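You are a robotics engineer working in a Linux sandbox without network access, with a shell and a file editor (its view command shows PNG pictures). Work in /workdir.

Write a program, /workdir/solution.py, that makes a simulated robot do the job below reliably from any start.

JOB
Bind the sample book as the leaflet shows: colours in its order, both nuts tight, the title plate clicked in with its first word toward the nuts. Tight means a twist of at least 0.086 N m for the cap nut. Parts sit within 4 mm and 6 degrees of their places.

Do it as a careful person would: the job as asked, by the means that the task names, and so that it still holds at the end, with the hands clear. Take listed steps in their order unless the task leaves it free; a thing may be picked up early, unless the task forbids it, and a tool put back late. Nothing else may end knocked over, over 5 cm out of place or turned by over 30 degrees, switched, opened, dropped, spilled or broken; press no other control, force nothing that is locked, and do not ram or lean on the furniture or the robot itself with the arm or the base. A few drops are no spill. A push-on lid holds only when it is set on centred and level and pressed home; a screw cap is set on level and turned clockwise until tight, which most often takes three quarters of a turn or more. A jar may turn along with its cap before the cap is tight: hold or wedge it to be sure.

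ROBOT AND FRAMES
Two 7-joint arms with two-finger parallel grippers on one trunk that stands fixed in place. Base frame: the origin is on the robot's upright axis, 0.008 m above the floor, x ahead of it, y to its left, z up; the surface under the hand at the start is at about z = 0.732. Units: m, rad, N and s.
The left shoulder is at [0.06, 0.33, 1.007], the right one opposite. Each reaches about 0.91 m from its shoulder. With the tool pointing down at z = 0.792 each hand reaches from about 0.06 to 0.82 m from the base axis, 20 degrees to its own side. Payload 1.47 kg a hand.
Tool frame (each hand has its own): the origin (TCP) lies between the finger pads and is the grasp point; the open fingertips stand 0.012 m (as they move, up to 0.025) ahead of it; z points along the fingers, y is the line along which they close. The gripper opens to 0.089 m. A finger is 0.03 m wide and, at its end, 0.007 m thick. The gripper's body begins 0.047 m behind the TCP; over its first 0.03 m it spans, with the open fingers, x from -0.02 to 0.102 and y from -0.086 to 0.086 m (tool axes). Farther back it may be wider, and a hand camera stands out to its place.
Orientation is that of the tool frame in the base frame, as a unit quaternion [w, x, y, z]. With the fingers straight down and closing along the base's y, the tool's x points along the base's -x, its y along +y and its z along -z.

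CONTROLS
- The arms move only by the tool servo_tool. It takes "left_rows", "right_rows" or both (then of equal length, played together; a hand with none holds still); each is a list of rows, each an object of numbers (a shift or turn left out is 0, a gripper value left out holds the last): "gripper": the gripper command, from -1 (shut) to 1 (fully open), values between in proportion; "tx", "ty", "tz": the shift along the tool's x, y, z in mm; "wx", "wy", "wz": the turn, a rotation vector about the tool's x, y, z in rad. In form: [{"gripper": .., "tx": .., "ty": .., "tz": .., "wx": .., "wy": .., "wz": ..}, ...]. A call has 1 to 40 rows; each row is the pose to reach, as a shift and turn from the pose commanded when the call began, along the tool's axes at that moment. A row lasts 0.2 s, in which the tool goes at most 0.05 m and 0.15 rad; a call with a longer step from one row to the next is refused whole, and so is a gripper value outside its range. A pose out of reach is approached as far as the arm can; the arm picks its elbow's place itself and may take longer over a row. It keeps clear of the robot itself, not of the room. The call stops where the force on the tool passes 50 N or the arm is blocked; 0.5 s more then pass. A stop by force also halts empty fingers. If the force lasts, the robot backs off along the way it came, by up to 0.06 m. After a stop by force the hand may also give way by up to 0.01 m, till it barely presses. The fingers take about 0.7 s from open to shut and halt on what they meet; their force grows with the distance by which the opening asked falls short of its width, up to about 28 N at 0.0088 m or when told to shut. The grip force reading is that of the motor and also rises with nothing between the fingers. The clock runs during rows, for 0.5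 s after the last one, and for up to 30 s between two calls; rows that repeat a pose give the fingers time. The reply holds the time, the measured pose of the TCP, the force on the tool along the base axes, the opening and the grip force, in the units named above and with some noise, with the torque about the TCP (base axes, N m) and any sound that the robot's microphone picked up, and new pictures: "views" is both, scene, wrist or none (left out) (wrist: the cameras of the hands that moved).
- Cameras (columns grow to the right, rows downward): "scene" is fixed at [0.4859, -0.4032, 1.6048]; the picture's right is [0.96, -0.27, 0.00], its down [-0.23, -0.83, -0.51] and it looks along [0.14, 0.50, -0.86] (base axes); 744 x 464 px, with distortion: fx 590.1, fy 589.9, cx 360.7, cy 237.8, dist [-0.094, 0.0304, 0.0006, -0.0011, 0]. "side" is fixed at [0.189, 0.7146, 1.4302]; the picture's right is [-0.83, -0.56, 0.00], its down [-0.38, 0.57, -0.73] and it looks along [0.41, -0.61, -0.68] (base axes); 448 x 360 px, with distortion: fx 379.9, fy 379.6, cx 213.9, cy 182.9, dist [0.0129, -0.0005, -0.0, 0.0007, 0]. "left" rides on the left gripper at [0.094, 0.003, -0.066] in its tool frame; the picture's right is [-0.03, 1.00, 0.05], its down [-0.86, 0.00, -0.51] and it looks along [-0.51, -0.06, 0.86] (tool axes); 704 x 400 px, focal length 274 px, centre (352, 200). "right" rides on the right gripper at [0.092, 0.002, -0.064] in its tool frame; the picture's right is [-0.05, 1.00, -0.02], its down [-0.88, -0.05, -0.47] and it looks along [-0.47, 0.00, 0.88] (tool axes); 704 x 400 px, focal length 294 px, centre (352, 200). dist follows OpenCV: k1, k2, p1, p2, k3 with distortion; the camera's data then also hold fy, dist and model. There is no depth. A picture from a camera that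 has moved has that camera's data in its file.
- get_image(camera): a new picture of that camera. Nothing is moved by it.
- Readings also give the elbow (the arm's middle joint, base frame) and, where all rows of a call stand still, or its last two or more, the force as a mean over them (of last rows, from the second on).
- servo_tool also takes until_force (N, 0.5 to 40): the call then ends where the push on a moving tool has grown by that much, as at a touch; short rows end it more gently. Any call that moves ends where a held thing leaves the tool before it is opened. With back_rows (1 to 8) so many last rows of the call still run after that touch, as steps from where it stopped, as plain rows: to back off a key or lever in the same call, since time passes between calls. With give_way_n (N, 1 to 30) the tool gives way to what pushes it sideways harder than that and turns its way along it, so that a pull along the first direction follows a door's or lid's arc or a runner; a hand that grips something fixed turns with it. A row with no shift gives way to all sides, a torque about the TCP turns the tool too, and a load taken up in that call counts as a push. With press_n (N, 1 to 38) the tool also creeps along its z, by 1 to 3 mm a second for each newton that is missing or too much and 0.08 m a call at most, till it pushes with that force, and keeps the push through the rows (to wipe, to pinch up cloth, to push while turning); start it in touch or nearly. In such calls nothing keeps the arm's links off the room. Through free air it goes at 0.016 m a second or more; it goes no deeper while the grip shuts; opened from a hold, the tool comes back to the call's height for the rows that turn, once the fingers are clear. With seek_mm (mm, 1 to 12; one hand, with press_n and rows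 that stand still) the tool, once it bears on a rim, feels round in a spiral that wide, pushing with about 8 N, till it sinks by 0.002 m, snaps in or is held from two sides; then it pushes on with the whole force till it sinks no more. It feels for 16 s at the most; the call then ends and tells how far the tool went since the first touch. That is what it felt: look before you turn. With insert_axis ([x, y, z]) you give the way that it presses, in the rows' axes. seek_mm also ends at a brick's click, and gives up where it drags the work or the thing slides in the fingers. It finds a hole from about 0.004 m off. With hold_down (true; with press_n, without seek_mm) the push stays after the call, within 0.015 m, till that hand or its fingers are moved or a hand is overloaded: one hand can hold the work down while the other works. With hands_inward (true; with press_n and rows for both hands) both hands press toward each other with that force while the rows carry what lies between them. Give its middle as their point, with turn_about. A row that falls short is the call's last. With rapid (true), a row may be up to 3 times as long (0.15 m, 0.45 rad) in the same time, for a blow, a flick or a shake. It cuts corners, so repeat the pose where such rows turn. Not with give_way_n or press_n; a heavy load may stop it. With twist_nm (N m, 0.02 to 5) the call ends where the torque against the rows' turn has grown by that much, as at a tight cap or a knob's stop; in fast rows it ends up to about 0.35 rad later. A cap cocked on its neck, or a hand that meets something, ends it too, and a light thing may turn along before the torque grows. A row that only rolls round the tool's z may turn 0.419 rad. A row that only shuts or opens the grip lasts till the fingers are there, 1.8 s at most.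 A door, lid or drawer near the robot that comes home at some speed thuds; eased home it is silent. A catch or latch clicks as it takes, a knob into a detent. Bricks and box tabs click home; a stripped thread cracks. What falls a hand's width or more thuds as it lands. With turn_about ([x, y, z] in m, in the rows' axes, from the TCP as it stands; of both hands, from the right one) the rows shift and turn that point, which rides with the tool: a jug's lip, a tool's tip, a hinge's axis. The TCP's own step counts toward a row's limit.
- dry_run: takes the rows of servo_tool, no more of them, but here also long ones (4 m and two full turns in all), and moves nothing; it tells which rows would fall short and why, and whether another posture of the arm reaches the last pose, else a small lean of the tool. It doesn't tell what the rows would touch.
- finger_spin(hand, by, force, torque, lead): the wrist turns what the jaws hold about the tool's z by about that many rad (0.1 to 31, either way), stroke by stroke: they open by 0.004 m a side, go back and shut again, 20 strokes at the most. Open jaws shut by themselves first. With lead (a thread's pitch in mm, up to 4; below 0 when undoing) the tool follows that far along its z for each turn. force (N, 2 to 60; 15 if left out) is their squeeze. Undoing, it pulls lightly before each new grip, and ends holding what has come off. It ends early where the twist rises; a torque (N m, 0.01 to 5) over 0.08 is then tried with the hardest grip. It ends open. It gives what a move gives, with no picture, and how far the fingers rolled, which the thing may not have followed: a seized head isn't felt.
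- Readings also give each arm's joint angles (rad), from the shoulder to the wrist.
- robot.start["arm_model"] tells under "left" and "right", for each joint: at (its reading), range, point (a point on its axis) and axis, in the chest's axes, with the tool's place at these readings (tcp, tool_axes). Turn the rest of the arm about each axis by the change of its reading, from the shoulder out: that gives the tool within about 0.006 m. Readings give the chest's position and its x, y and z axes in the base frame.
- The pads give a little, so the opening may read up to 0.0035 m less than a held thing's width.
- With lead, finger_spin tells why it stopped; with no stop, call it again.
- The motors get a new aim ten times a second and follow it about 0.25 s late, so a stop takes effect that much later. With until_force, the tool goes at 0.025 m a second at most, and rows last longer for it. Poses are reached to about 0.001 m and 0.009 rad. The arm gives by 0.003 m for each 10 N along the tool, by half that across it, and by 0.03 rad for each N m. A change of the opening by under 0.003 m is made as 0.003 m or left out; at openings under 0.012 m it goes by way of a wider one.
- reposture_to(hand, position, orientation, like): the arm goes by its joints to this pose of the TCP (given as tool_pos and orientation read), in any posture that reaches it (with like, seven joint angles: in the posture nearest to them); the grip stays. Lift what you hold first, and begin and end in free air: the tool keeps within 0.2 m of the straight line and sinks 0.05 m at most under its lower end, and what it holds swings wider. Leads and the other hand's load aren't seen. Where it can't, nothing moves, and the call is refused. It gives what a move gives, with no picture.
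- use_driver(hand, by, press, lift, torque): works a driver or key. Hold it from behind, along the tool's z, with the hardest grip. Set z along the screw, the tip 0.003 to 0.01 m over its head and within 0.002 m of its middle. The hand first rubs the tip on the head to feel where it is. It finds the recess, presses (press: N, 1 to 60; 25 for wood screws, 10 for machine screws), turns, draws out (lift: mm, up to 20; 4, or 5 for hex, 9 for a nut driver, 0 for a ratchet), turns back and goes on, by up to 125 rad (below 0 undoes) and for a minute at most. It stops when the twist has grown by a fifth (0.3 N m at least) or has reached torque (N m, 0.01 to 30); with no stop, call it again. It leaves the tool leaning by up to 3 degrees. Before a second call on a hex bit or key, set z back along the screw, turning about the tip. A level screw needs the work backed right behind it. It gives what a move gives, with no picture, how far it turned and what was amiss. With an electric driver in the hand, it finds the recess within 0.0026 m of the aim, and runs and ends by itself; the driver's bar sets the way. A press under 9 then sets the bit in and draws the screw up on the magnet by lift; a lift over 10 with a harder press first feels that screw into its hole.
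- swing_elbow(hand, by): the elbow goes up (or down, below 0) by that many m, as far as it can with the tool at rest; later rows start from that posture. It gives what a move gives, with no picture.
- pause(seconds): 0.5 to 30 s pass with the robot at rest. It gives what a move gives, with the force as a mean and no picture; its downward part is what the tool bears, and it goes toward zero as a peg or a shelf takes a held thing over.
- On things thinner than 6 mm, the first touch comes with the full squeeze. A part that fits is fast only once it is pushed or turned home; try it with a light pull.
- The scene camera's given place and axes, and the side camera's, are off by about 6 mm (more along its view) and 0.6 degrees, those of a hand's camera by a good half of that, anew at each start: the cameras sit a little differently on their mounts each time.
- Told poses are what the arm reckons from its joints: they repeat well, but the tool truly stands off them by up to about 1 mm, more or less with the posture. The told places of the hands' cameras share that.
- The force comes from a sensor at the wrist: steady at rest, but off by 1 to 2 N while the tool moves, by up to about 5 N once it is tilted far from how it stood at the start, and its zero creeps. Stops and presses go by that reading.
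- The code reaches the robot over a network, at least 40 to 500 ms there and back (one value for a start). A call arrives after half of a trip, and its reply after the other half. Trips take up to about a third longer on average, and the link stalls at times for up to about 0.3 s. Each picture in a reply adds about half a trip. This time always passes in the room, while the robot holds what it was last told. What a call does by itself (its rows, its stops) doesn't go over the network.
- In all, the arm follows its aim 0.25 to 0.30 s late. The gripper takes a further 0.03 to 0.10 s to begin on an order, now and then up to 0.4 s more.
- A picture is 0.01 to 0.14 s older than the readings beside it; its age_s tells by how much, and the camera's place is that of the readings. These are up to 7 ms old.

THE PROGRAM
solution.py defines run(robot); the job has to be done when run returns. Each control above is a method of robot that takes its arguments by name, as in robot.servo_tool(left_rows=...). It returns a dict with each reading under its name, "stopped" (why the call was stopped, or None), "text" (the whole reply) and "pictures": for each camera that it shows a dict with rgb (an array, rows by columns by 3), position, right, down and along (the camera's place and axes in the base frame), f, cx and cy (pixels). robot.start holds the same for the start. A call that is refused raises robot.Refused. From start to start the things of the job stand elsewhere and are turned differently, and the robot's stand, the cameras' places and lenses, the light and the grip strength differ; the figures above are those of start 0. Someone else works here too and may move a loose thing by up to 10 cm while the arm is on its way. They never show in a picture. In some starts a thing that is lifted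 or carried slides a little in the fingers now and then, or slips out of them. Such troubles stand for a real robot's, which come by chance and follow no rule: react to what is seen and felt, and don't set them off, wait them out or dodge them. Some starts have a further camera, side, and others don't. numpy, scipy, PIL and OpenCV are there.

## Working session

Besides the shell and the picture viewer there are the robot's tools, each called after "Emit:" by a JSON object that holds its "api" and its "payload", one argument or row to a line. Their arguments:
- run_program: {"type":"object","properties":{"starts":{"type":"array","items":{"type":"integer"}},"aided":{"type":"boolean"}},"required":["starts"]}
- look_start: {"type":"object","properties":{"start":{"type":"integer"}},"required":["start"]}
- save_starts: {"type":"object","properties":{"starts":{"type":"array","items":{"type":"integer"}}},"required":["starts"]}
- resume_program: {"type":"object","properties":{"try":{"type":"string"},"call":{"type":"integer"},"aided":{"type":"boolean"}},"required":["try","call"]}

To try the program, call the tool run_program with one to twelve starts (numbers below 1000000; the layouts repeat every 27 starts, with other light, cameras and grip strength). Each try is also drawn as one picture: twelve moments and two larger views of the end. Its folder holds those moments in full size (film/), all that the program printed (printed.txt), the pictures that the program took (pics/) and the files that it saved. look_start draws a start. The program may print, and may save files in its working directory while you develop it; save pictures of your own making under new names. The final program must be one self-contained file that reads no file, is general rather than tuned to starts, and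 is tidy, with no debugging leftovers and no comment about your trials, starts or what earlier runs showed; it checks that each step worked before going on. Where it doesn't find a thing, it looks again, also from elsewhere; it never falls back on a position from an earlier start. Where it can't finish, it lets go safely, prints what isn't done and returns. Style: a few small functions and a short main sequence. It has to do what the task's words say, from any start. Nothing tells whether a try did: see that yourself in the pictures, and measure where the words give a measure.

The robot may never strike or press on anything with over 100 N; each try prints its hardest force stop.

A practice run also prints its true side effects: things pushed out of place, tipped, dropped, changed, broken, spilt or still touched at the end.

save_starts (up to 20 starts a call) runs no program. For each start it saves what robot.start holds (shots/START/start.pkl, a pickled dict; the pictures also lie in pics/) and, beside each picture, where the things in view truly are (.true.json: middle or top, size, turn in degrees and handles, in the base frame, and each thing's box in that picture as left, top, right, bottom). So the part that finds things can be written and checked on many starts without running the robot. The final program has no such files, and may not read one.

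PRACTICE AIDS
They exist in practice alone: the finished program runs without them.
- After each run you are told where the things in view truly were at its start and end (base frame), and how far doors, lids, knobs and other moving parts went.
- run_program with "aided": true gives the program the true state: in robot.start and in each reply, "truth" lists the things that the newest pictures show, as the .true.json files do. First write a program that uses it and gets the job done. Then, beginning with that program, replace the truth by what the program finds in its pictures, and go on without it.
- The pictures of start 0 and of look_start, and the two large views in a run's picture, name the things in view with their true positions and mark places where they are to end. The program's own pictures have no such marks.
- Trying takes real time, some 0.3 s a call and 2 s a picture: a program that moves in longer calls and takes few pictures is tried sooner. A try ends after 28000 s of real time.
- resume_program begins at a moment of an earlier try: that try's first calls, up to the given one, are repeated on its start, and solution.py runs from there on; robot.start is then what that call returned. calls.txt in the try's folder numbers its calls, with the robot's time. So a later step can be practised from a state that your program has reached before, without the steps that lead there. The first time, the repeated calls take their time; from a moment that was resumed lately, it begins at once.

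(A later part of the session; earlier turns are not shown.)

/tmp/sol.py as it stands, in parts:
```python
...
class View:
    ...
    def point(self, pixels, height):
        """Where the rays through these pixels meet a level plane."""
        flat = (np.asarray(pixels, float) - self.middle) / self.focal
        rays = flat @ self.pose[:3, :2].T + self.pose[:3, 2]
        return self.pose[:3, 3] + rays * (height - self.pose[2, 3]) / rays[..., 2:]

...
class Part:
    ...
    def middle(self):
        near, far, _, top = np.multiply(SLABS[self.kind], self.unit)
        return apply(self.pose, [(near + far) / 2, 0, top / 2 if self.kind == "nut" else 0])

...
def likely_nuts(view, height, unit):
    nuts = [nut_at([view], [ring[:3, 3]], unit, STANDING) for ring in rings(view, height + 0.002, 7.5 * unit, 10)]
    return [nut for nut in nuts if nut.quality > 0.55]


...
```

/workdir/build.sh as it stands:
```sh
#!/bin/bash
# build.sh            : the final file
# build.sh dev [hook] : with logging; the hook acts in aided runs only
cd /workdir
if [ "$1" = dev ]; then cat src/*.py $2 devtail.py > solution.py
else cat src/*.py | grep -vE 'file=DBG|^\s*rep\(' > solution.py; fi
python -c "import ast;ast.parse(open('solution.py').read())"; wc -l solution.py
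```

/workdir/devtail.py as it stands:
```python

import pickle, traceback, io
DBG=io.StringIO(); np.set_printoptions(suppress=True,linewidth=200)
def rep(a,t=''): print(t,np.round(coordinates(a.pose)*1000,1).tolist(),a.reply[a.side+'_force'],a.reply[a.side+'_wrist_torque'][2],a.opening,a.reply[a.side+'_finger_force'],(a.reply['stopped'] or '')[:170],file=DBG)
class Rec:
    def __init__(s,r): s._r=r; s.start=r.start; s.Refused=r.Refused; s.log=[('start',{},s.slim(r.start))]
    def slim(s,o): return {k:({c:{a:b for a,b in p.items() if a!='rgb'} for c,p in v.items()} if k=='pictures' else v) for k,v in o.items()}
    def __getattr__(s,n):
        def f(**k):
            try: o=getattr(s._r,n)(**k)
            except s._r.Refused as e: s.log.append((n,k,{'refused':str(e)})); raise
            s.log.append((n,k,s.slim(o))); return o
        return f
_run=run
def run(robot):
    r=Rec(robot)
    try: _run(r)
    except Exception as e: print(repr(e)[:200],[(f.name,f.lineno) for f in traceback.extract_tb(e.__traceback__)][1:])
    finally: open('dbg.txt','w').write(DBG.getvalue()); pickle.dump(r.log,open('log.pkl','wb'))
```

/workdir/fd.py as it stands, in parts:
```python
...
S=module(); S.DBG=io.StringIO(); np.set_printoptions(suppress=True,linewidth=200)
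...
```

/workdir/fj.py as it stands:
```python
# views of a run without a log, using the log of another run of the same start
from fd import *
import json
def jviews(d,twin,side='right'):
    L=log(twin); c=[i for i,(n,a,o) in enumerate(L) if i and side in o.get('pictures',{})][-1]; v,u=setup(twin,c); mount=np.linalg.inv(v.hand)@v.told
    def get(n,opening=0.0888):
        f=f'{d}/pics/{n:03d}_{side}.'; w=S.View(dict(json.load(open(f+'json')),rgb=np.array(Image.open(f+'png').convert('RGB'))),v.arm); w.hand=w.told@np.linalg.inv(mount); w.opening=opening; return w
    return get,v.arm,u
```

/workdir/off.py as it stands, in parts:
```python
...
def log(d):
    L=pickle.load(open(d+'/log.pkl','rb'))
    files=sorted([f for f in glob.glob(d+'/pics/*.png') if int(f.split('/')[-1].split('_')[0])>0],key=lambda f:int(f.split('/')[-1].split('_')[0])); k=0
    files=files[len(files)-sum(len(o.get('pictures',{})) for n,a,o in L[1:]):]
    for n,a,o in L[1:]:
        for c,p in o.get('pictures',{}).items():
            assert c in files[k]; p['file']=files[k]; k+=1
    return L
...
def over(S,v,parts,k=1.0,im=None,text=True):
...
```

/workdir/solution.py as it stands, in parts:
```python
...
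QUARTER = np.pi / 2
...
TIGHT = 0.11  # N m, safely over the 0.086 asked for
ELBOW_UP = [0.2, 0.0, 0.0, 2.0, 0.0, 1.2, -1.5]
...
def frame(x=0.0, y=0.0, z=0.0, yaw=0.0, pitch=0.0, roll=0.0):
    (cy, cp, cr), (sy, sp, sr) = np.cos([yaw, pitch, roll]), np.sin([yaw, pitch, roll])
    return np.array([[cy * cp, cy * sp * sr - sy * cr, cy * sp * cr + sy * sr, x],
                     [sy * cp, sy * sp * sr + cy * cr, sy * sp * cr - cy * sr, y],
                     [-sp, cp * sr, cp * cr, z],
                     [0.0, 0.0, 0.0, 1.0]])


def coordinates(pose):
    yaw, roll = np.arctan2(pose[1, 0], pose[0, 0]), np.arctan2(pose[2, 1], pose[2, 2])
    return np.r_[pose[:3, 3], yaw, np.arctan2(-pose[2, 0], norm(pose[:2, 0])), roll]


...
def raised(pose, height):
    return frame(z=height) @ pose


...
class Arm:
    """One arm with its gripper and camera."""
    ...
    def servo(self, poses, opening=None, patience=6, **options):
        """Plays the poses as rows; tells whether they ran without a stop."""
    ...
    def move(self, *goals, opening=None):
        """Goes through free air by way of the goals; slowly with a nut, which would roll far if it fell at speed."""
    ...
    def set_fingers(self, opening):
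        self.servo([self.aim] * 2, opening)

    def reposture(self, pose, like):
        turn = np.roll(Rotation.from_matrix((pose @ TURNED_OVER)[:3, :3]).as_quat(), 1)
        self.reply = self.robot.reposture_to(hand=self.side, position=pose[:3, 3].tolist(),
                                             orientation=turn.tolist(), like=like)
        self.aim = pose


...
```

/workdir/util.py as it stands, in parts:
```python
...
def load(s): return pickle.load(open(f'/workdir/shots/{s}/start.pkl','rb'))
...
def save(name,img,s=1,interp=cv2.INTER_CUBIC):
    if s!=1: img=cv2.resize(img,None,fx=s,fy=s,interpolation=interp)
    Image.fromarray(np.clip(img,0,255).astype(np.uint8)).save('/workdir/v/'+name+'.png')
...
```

View /workdir/v/a.png

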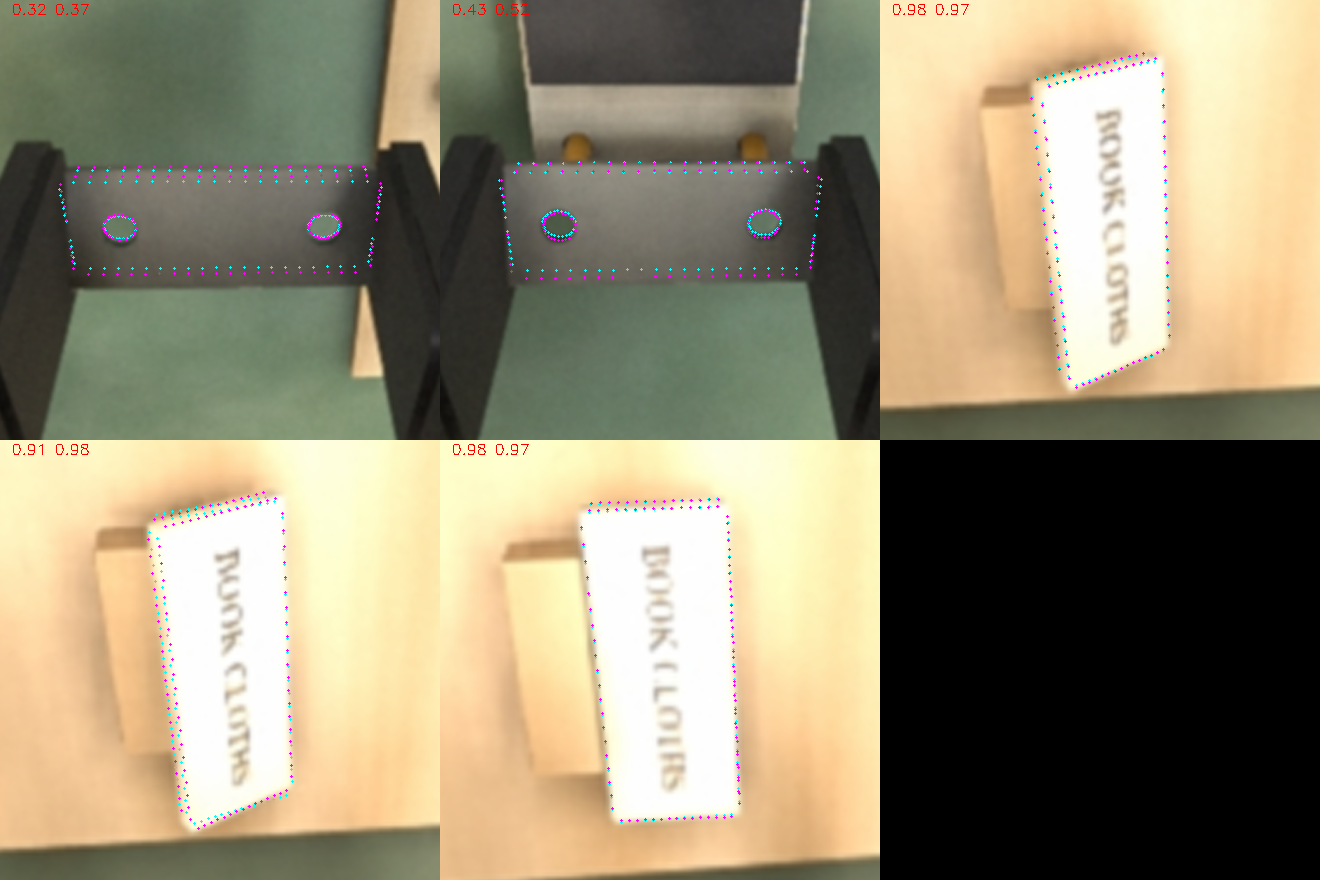

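```bash
cd /workdir && cat > /tmp/t6.py <<'E'

def run(robot):
    arm = Arm(robot, "right")
    def show(t): print(t, arm.reply['right_joint angles'], arm.reply['right_elbow'], np.round(coordinates(arm.pose) * 1000, 1).tolist(), arm.opening, (arm.reply.get('stopped') or '')[:80], arm.reply.get('fingers rolled'))
    arm.set_fingers(0.024); show('open')
    for _ in range(2):
        try:
            arm.reply = robot.swing_elbow(hand="right", by=0.15); arm.aim = arm.pose; show('swing')
        except robot.Refused as e: print(e)
    for by in (8, 25, 25):
        try: arm.move(frame(*arm.aim[:3, 3], -1.0)); show('back')
        except Trouble as e: print(e); show('back'); return
        arm.reply = robot.finger_spin(hand='right', by=by, lead=0.8, torque=TIGHT); arm.aim = arm.pose; show('spin')
E
./build.sh >/dev/null; cat /tmp/t6.py >> solution.py
```

```text
(no output)
```

Emit:
{"api": "resume_program", "payload": {
  "try": "051_start212",
  "call": 518
}}

```text
start 212: the program ran to its end; ended at 1187 s after 4 calls; force stops 0; side effects: book front is still touched; picture: runs/052_start212/film.png
truly, at the start (base frame, m): back cover middle [0.554, 0.111, 0.766], turned -11.0 degrees; green sample leaf middle [0.727, 0.236, 0.759], turned 74.0 degrees; spacer middle [0.702, -0.228, 0.759], turned -81.0 degrees; red sample leaf middle [0.692, 0.395, 0.759], turned 77.0 degrees; spacer middle [0.613, -0.129, 0.759], turned 120.0 degrees; blue sample leaf middle [0.546, 0.43, 0.759], turned 77.0 degrees; spacer middle [0.616, -0.177, 0.759], turned 101.0 degrees; yellow sample leaf middle [0.585, 0.266, 0.759], turned 77.0 degrees; spacer middle [0.617, -0.23, 0.759], turned 99.0 degrees; purple sample leaf middle [0.618, 0.408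, 0.759], turned 79.0 degrees; spacer middle [0.691, -0.073, 0.759], turned -76.0 degrees; orange sample leaf middle [0.761, 0.376, 0.759], turned 79.0 degrees; spacer middle [0.689, -0.127, 0.759], turned 97.0 degrees; black sample leaf middle [0.517, 0.28, 0.759], turned -100.0 degrees; spacer middle [0.693, -0.179, 0.759], turned 73.0 degrees; front cover middle [0.654, 0.254, 0.759], turned -107.0 degrees
truly, at the end (base frame, m): back cover middle [0.391, 0.038, 0.765], turned 91.0 degrees; green sample leaf middle [0.392, 0.037, 0.746], turned 90.0 degrees; spacer middle [0.392, -0.013, 0.756], turned -89.0 degrees; red sample leaf middle [0.392, 0.037, 0.751], turned 91.0 degrees; spacer middle [0.392, -0.014, 0.765], turned 90.0 degrees; blue sample leaf middle [0.391, 0.037, 0.756], turned 91.0 degrees; spacer middle [0.392, -0.013, 0.761], turned 91.0 degrees; yellow sample leaf middle [0.391, 0.037, 0.761], turned 91.0 degrees; spacer middle [0.392, -0.014, 0.77], turned 90.0 degrees; purple sample leaf middle [0.392, 0.037, 0.766], turned 90.0 degrees; spacer middle [0.392, -0.014, 0.747], turned -90.0 degrees; orange sample leaf middle [0.392, 0.037, 0.771], turned 90.0 degrees; spacer middle [0.392, -0.014, 0.774], turned 90.0 degrees; black sample leaf middle [0.392, 0.037, 0.776], turned 91.0 degrees; spacer middle [0.392, -0.014, 0.752], turned 91.0 degrees; front cover middle [0.392, 0.037, 0.781], turned 90.0 degrees
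open [2.136, 1.183, -1.566, 2.211, 1.264, 1.34, 3.081] [-0.0409, -0.0728, 1.1172] [375.9, -13.3, 815.3, 22.0, -0.1, 6.0] 0.0239  None
swing [2.136, 1.183, -1.566, 2.211, 1.264, 1.34, 3.081] [-0.0409, -0.0728, 1.1172] [375.9, -13.3, 815.3, 22.0, -0.1, 6.0] 0.0239  None
swing [2.136, 1.183, -1.566, 2.211, 1.264, 1.34, 3.081] [-0.0409, -0.0728, 1.1172] [375.9, -13.3, 815.3, 22.0, -0.1, 6.0] 0.0239  None
the right arm fell short (out of reach)
back [2.136, 1.183, -1.566, 2.211, 1.264, 1.34, 3.081] [-0.0409, -0.0728, 1.1172] [376.0, -13.3, 815.3, 22.0, -0.1, 6.0] 0.0239  None
```

```bash
cd /workdir && cat > /tmp/t6.py <<'E'

def run(robot):
    arm = Arm(robot, "right")
    def show(t): print(t, arm.reply['right_joint angles'], np.round(coordinates(arm.pose) * 1000, 1).tolist(), (arm.reply.get('stopped') or '')[:80])
    arm.set_fingers(0.024)
    print(robot.dry_run(right_rows=[dict(tz=-40)])['text'][-400:])
    print(robot.dry_run(right_rows=[dict(wz=-0.4)])['text'][-300:])
    for name, pose in (('up', raised(arm.aim, 0.04)), ('roll', arm.aim @ frame(yaw=0.4)), ('right', frame(0, -0.004, 0.02) @ arm.aim)):
        arm.servo([pose] * 2); arm.aim = arm.pose; show(name)
    try:
        arm.reposture(raised(arm.pose, 0.08), arm.reply['right_joint angles']); show('rep')
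    except robot.Refused as e: print(e)
    try:
        arm.reposture(frame(0.55, -0.3, 0.95, -QUARTER), ELBOW_UP); show('rep')
    except robot.Refused as e: print(e)
E
./build.sh >/dev/null; cat /tmp/t6.py >> solution.py
```

```text
(no output)
```

Emit:
{"api": "resume_program", "payload": {
  "try": "051_start212",
  "call": 518
}}

```text
start 212: the program crashed; ended at 1187 s after 6 calls; force stops 0; side effects: book front is still touched; picture: runs/053_start212/film.png
truly, at the start (base frame, m): back cover middle [0.554, 0.111, 0.766], turned -11.0 degrees; green sample leaf middle [0.727, 0.236, 0.759], turned 74.0 degrees; spacer middle [0.702, -0.228, 0.759], turned -81.0 degrees; red sample leaf middle [0.692, 0.395, 0.759], turned 77.0 degrees; spacer middle [0.613, -0.129, 0.759], turned 120.0 degrees; blue sample leaf middle [0.546, 0.43, 0.759], turned 77.0 degrees; spacer middle [0.616, -0.177, 0.759], turned 101.0 degrees; yellow sample leaf middle [0.585, 0.266, 0.759], turned 77.0 degrees; spacer middle [0.617, -0.23, 0.759], turned 99.0 degrees; purple sample leaf middle [0.618, 0.408, 0.759], turned 79.0 degrees; spacer middle [0.691, -0.073, 0.759], turned -76.0 degrees; orange sample leaf middle [0.761, 0.376, 0.759], turned 79.0 degrees; spacer middle [0.689, -0.127, 0.759], turned 97.0 degrees; black sample leaf middle [0.517, 0.28, 0.759], turned -100.0 degrees; spacer middle [0.693, -0.179, 0.759], turned 73.0 degrees; front cover middle [0.654, 0.254, 0.759], turned -107.0 degrees
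truly, at the end (base frame, m): back cover middle [0.391, 0.038, 0.765], turned 91.0 degrees; green sample leaf middle [0.392, 0.037, 0.746], turned 90.0 degrees; spacer middle [0.392, -0.013, 0.756], turned -89.0 degrees; red sample leaf middle [0.392, 0.037, 0.751], turned 91.0 degrees; spacer middle [0.392, -0.014, 0.765], turned 90.0 degrees; blue sample leaf middle [0.391, 0.037, 0.756], turned 91.0 degrees; spacer middle [0.392, -0.013, 0.761], turned 91.0 degrees; yellow sample leaf middle [0.391, 0.037, 0.761], turned 91.0 degrees; spacer middle [0.392, -0.014, 0.77], turned 90.0 degrees; purple sample leaf middle [0.392, 0.037, 0.766], turned 90.0 degrees; spacer middle [0.392, -0.014, 0.747], turned -90.0 degrees; orange sample leaf middle [0.392, 0.037, 0.771], turned 90.0 degrees; spacer middle [0.392, -0.014, 0.774], turned 90.0 degrees; black sample leaf middle [0.392, 0.037, 0.776], turned 91.0 degrees; spacer middle [0.392, -0.014, 0.752], turned 91.0 degrees; front cover middle [0.392, 0.037, 0.781], turned 90.0 degrees
right hand would fall short: row 1 (row 1: the arm would meet the robot's body; short by 0.04 m and 0.0 rad; another posture of the arm reaches the last pose)
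every row is in reach
up [2.136, 1.183, -1.566, 2.211, 1.264, 1.34, 3.081] [375.9, -13.3, 815.3, 22.0, -0.1, 6.0] 
roll [2.135, 1.145, -1.552, 2.211, 1.237, 1.309, 2.693] [375.8, -13.0, 815.4, 423.0, 3.1, 4.7] 
Traceback (most recent call last):
  File "solution.py", line 1390, in run
    arm.servo([pose] * 2); arm.aim = arm.pose; show(name)
    ~~~~~~~~~^^^^^^^^^^^^
  File "solution.py", line 604, in servo
    self.reply = self.robot.servo_tool(**{self.side + "_rows": rows}, **options)
                 ~~~~~~~~~~~~~~~~~~~~~^^^^^^^^^^^^^^^^^^^^^^^^^^^^^^^^^^^^^^^^^^
Refused: row 1 steps farther than a row can; nothing moved
```

```bash
cd /workdir && python - <<'E'
from fj import *
get,A,u=jviews('runs/050_start213','runs/051_start213'); ims=[]
for n in range(757,783,2):
    v=get(n); print(n,np.round(v.hand[:3,3],3),[(np.round(p.middle[:2],2).tolist(),round(float(p.quality),2)) for p in S.likely_nuts(v,A.table+0.01,u)] if v.hand[2,3]>0.9 else '')
v=get(613); print(v.point([[300,345],[500,358]],A.table))
save('a',tile([over(S,get(n),S.likely_nuts(get(n),A.table+0.01,u)) for n in (613,629)],2))
E
```

```text
757 [ 0.465 -0.053  0.864] 
759 [ 0.35  -0.054  0.865] 
761 [ 0.6  -0.27  0.92] [([0.42, -0.2], 0.72)]
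763 [ 0.6  -0.18  0.92] [([0.42, -0.2], 0.82)]
765 [ 0.6  -0.09  0.92] [([0.42, -0.19], 0.76), ([0.7, -0.15], 0.6)]
767 [ 0.6  -0.    0.92] [([0.83, 0.02], 0.78), ([0.88, 0.01], 0.59), ([0.36, -0.04], 0.55)]
769 [ 0.394 -0.257  0.835] 
771 [ 0.676 -0.213  0.835] 
773 [ 0.335 -0.097  0.835] 
775 [ 0.5  -0.27  0.92] [([0.42, -0.2], 0.68)]
777 [ 0.5  -0.18  0.92] [([0.42, -0.2], 0.64)]
779 [ 0.5  -0.09  0.92] [([0.39, -0.02], 0.58), ([0.42, -0.19], 0.76), ([0.7, -0.15], 0.57)]
781 [ 0.5  -0.    0.92] [([0.39, -0.04], 0.64)]
[[ 0.446182   -0.57461408  0.7501    ]
 [ 0.73939506 -0.5578806   0.7501    ]]
```

View /workdir/v/a.png

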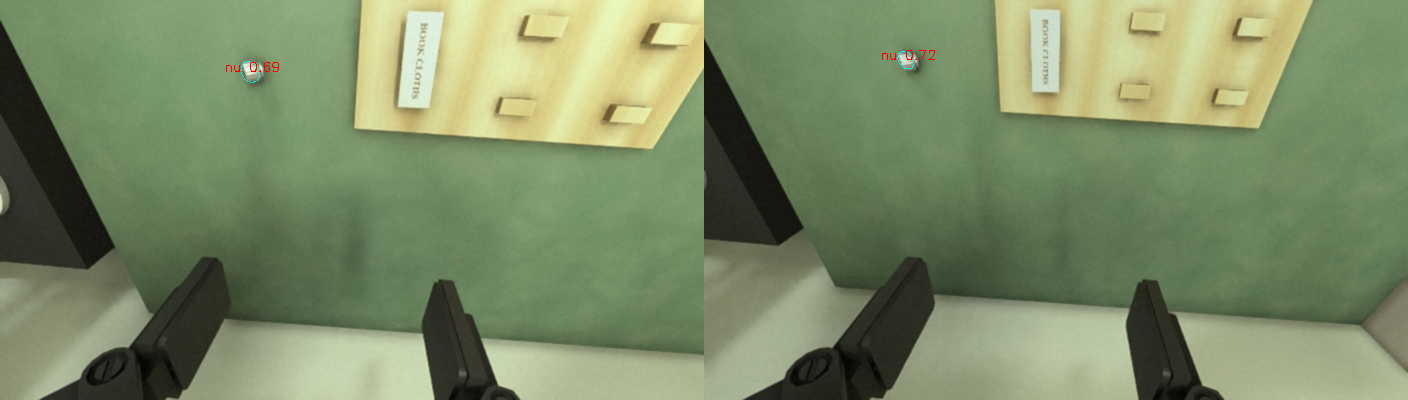

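```bash
cd /workdir && python - <<'E'
from off import *
import os
for d in sorted(glob.glob('runs/051_*')+glob.glob('runs/049_*')+glob.glob('runs/040_*'))[6:]:
    L=pickle.load(open(d+'/log.pkl','rb')); s=d[5:].ljust(14)
    for side in('left','right'):
        O=[o for n,a,o in L[8:] if side+'_elbow' in o]; E=np.array([o[side+'_elbow'] for o in O]); J=np.array([o[side+'_joint angles'] for o in O]); T=np.array([o[side+'_tool_pos'] for o in O])
        i=np.abs(E[:,1]).argmax(); k=E[:,2].argmin()
        s+=' | out %.2f j2 %.1f j3 %.1f j5 %.1f at %s; low %.2f j5 %.1f'%(E[i,1],J[i,1],J[i,2],J[i,4],np.round(T[i,:2],2),E[k,2],J[k,4])
    print(s)
print([ (n,a) for d in glob.glob('runs/00*/log.pkl')+glob.glob('runs/01*/log.pkl') for n,a,o in pickle.load(open(d,'rb')) if n=='swing_elbow'][:3])
E
```

```text
040_start116   | out 0.34 j2 1.0 j3 -0.4 j5 0.3 at [0.75 0.43]; low 1.10 j5 0.4 | out -0.33 j2 0.1 j3 0.1 j5 -0.0 at [ 0.55 -0.3 ]; low 1.10 j5 -0.1
040_start117   | out 0.32 j2 0.1 j3 -0.1 j5 0.0 at [0.55 0.3 ]; low 1.21 j5 -0.1 | out -0.32 j2 0.1 j3 -0.0 j5 0.0 at [ 0.55 -0.3 ]; low 1.29 j5 0.0
040_start118   | out 0.34 j2 0.3 j3 -0.1 j5 0.0 at [0.6 0.4]; low 1.11 j5 0.0 | out -0.36 j2 0.7 j3 -0.0 j5 0.6 at [ 0.43 -0.24]; low 1.13 j5 0.0
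040_start119   | out 0.35 j2 -0.1 j3 -1.0 j5 1.3 at [0.39 0.11]; low 1.09 j5 0.6 | out -0.33 j2 0.1 j3 0.0 j5 -0.0 at [ 0.55 -0.3 ]; low 1.10 j5 -0.1
040_start120   | out 0.33 j2 0.2 j3 -0.3 j5 0.1 at [0.53 0.4 ]; low 1.11 j5 0.1 | out -0.33 j2 -0.1 j3 -0.7 j5 -0.1 at [ 0.33 -0.05]; low 1.10 j5 0.1
040_start133   | out 0.35 j2 0.7 j3 -0.1 j5 0.1 at [0.68 0.4 ]; low 1.10 j5 0.4 | out -0.35 j2 -0.2 j3 -0.3 j5 0.1 at [ 0.39 -0.26]; low 1.11 j5 0.0
049_start13    | out 0.36 j2 -0.2 j3 -0.4 j5 -0.1 at [0.42 0.27]; low 1.10 j5 0.5 | out -0.33 j2 0.1 j3 0.1 j5 -0.0 at [ 0.55 -0.3 ]; low 1.15 j5 -0.1
049_start26    | out 0.35 j2 0.3 j3 0.1 j5 -0.0 at [0.6 0.4]; low 1.10 j5 0.3 | out -0.33 j2 0.1 j3 0.1 j5 -0.0 at [ 0.55 -0.3 ]; low 1.13 j5 -0.1
049_start3     | out 0.35 j2 0.8 j3 -0.2 j5 0.2 at [0.68 0.44]; low 1.09 j5 0.5 | out -0.33 j2 0.1 j3 0.1 j5 -0.0 at [ 0.55 -0.3 ]; low 1.10 j5 -0.2
049_start6     | out 0.36 j2 0.8 j3 -0.2 j5 0.2 at [0.71 0.45]; low 1.15 j5 0.1 | out -0.37 j2 0.8 j3 0.1 j5 0.6 at [ 0.49 -0.21]; low 1.11 j5 -0.2
051_start202   | out 0.33 j2 0.1 j3 0.1 j5 -0.0 at [0.55 0.3 ]; low 1.10 j5 0.3 | out -0.33 j2 0.7 j3 0.0 j5 -0.0 at [ 0.7  -0.32]; low 1.15 j5 -0.1
051_start203   | out 0.35 j2 0.2 j3 -0.0 j5 -0.0 at [0.6 0.4]; low 1.09 j5 -0.3 | out -0.39 j2 -0.3 j3 -0.9 j5 -0.2 at [ 0.47 -0.22]; low 1.11 j5 -0.1
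051_start207   | out 0.34 j2 0.3 j3 -0.1 j5 0.0 at [0.6 0.4]; low 1.11 j5 0.3 | out -0.33 j2 0.1 j3 0.1 j5 -0.0 at [ 0.55 -0.3 ]; low 1.12 j5 -0.1
051_start209   | out 0.34 j2 1.0 j3 -0.2 j5 0.2 at [0.75 0.41]; low 1.11 j5 0.2 | out -0.33 j2 0.1 j3 0.1 j5 -0.0 at [ 0.55 -0.3 ]; low 1.10 j5 -0.2
051_start212   | out 0.33 j2 0.3 j3 -0.3 j5 0.1 at [0.6 0.4]; low 1.10 j5 0.3 | out -0.33 j2 -0.0 j3 -0.2 j5 0.2 at [ 0.45 -0.32]; low 1.12 j5 1.3
051_start213   | out 0.34 j2 0.1 j3 -0.5 j5 0.1 at [0.5  0.46]; low 1.11 j5 0.5 | out -0.35 j2 0.6 j3 -0.0 j5 0.7 at [ 0.43 -0.21]; low 1.10 j5 -0.2Traceback (most recent call last):
  File "<stdin>", line 10, in <module>
ValueError: too many values to unpack (expected 3)
```

```bash
cd /workdir && cat src/a_core.py src/b_view.py
```

```text
"""Binds the sample book: leaves and spacers in the leaflet's order, cover, strip, nuts and title plate.

Poses are 4 x 4 matrices in the base frame. A part's frame lies on its underside, midway between its
holes, with x toward the book's free end. A hand's frame is its tool frame turned over, so that z
points up when the fingers point down, and x points away from the hand's camera.
"""
from copy import copy
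from dataclasses import dataclass, replace
from itertools import chain

import cv2
import numpy as np
from numpy.linalg import inv, norm
from scipy.optimize import linear_sum_assignment
from scipy.spatial.transform import Rotation

MM = 0.001
QUARTER = np.pi / 2
TURNED_OVER = np.diag([-1.0, 1.0, -1.0, 1.0])
FULL_OPENING = 0.0888
NOMINAL_TABLE = 0.74
UPRIGHT_REACH = 0.705  # from the shoulder, with the fingers pointing down
TRAVEL = 0.115  # the height over the table at which a loaded hand clears everything
THREAD_PITCH = 0.8  # mm
TIGHT = 0.11  # N m, safely over the 0.086 asked for
ELBOW_UP = [0.2, 0.0, 0.0, 2.0, 0.0, 1.2, -1.5]
LOOKING_AHEAD = [0.5, 0.3, -0.2, 1.8, 0.0, 0.5, -2.6]


class Trouble(Exception):
    """A step that did not work."""


# ---------------------------------------------------------------- geometry

def frame(x=0.0, y=0.0, z=0.0, yaw=0.0, pitch=0.0, roll=0.0):
    (cy, cp, cr), (sy, sp, sr) = np.cos([yaw, pitch, roll]), np.sin([yaw, pitch, roll])
    return np.array([[cy * cp, cy * sp * sr - sy * cr, cy * sp * cr + sy * sr, x],
                     [sy * cp, sy * sp * sr + cy * cr, sy * sp * cr - cy * sr, y],
                     [-sp, cp * sr, cp * cr, z],
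                     [0.0, 0.0, 0.0, 1.0]])


def coordinates(pose):
    yaw, roll = np.arctan2(pose[1, 0], pose[0, 0]), np.arctan2(pose[2, 1], pose[2, 2])
    return np.r_[pose[:3, 3], yaw, np.arctan2(-pose[2, 0], norm(pose[:2, 0])), roll]


def apply(pose, points):
    return np.asarray(points) @ pose[:3, :3].T + pose[:3, 3]


def raised(pose, height):
    return frame(z=height) @ pose


def unrolled(pose):
    return frame(*coordinates(pose)[:5])


def wrapped(angle):
    return (angle + np.pi) % (2 * np.pi) - np.pi


def fingertip(opening):
    """How far the fingertips stand beyond the tool's centre at this opening."""
    return np.sqrt(0.055 ** 2 - (opening / 2 - 0.009) ** 2) - 0.030


# ---------------------------------------------------------------- pictures

class View:
    """One picture of a hand's camera."""

    def __init__(self, picture, arm):
        self.arm, self.hand, self.opening, self.held = arm, arm.pose, arm.opening, arm.held
        self.told = frame(*picture["position"])
        self.told[:3, :3] = Rotation.from_matrix(np.c_[picture["right"], picture["down"], picture["along"]]).as_matrix()
        self.focal, self.middle = picture["f"], np.array([picture["cx"], picture["cy"]]) - 0.5
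        self.rgb = cv2.GaussianBlur(np.asarray(picture["rgb"], np.float32) / 255, (0, 0), 0.6)
        self.lab = cv2.cvtColor(self.rgb, cv2.COLOR_RGB2Lab)

    @property
    def pose(self):
        return self.told @ self.arm.camera_error

    def within(self, pose):
        """The same view, placed in the frame of this pose."""
        view = copy(self)
        view.told, view.hand = inv(pose) @ self.told, inv(pose) @ self.hand
        return view

    def pixels(self, points, nudge=np.eye(4)):
        local = apply(inv(self.pose @ nudge), points)
        return self.focal * local[..., :2] / np.maximum(local[..., 2:], MM) + self.middle

    def point(self, pixels, height):
        """Where the rays through these pixels meet a level plane."""
        flat = (np.asarray(pixels, float) - self.middle) / self.focal
        rays = flat @ self.pose[:3, :2].T + self.pose[:3, 2]
        return self.pose[:3, 3] + rays * (height - self.pose[2, 3]) / rays[..., 2:]

    def shows(self, points):
        """Which points lie within the picture and not behind the fingers or what they hold."""
        seen = (np.abs(self.pixels(points) - self.middle) < self.middle - 3).all(-1)
        eye = apply(inv(self.hand), self.pose[:3, 3])
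        rays = apply(inv(self.hand), points) - eye
        for x in (-0.016, 0.0, 0.016):
            share = (x - eye[0]) / np.maximum(rays[..., 0], 1e-6)
            out = np.abs(eye[1] + share * rays[..., 1]) - self.opening / 2
            up = eye[2] + share * rays[..., 2] + fingertip(self.opening)
            seen &= ~((share < 1) & (up > -0.003) & (out > -0.001) & (out < 0.010 + 0.5 * up))
        if self.held:
            share = (self.held.pose[2, 3] - eye[2]) / np.minimum(rays[..., 2], -1e-6)
            seen &= (share > 0.85) | (self.held.gap(eye + share[..., None] * rays) > 0.003)
        return seen


def sample(image, pixels):
    return cv2.remap(image, np.float32(pixels), None, cv2.INTER_LINEAR, borderMode=cv2.BORDER_REPLICATE)


def grid(pose, xs, ys):
    x, y = np.meshgrid(xs, ys)
    return apply(pose, np.dstack([x, y, 0 * x]))
```

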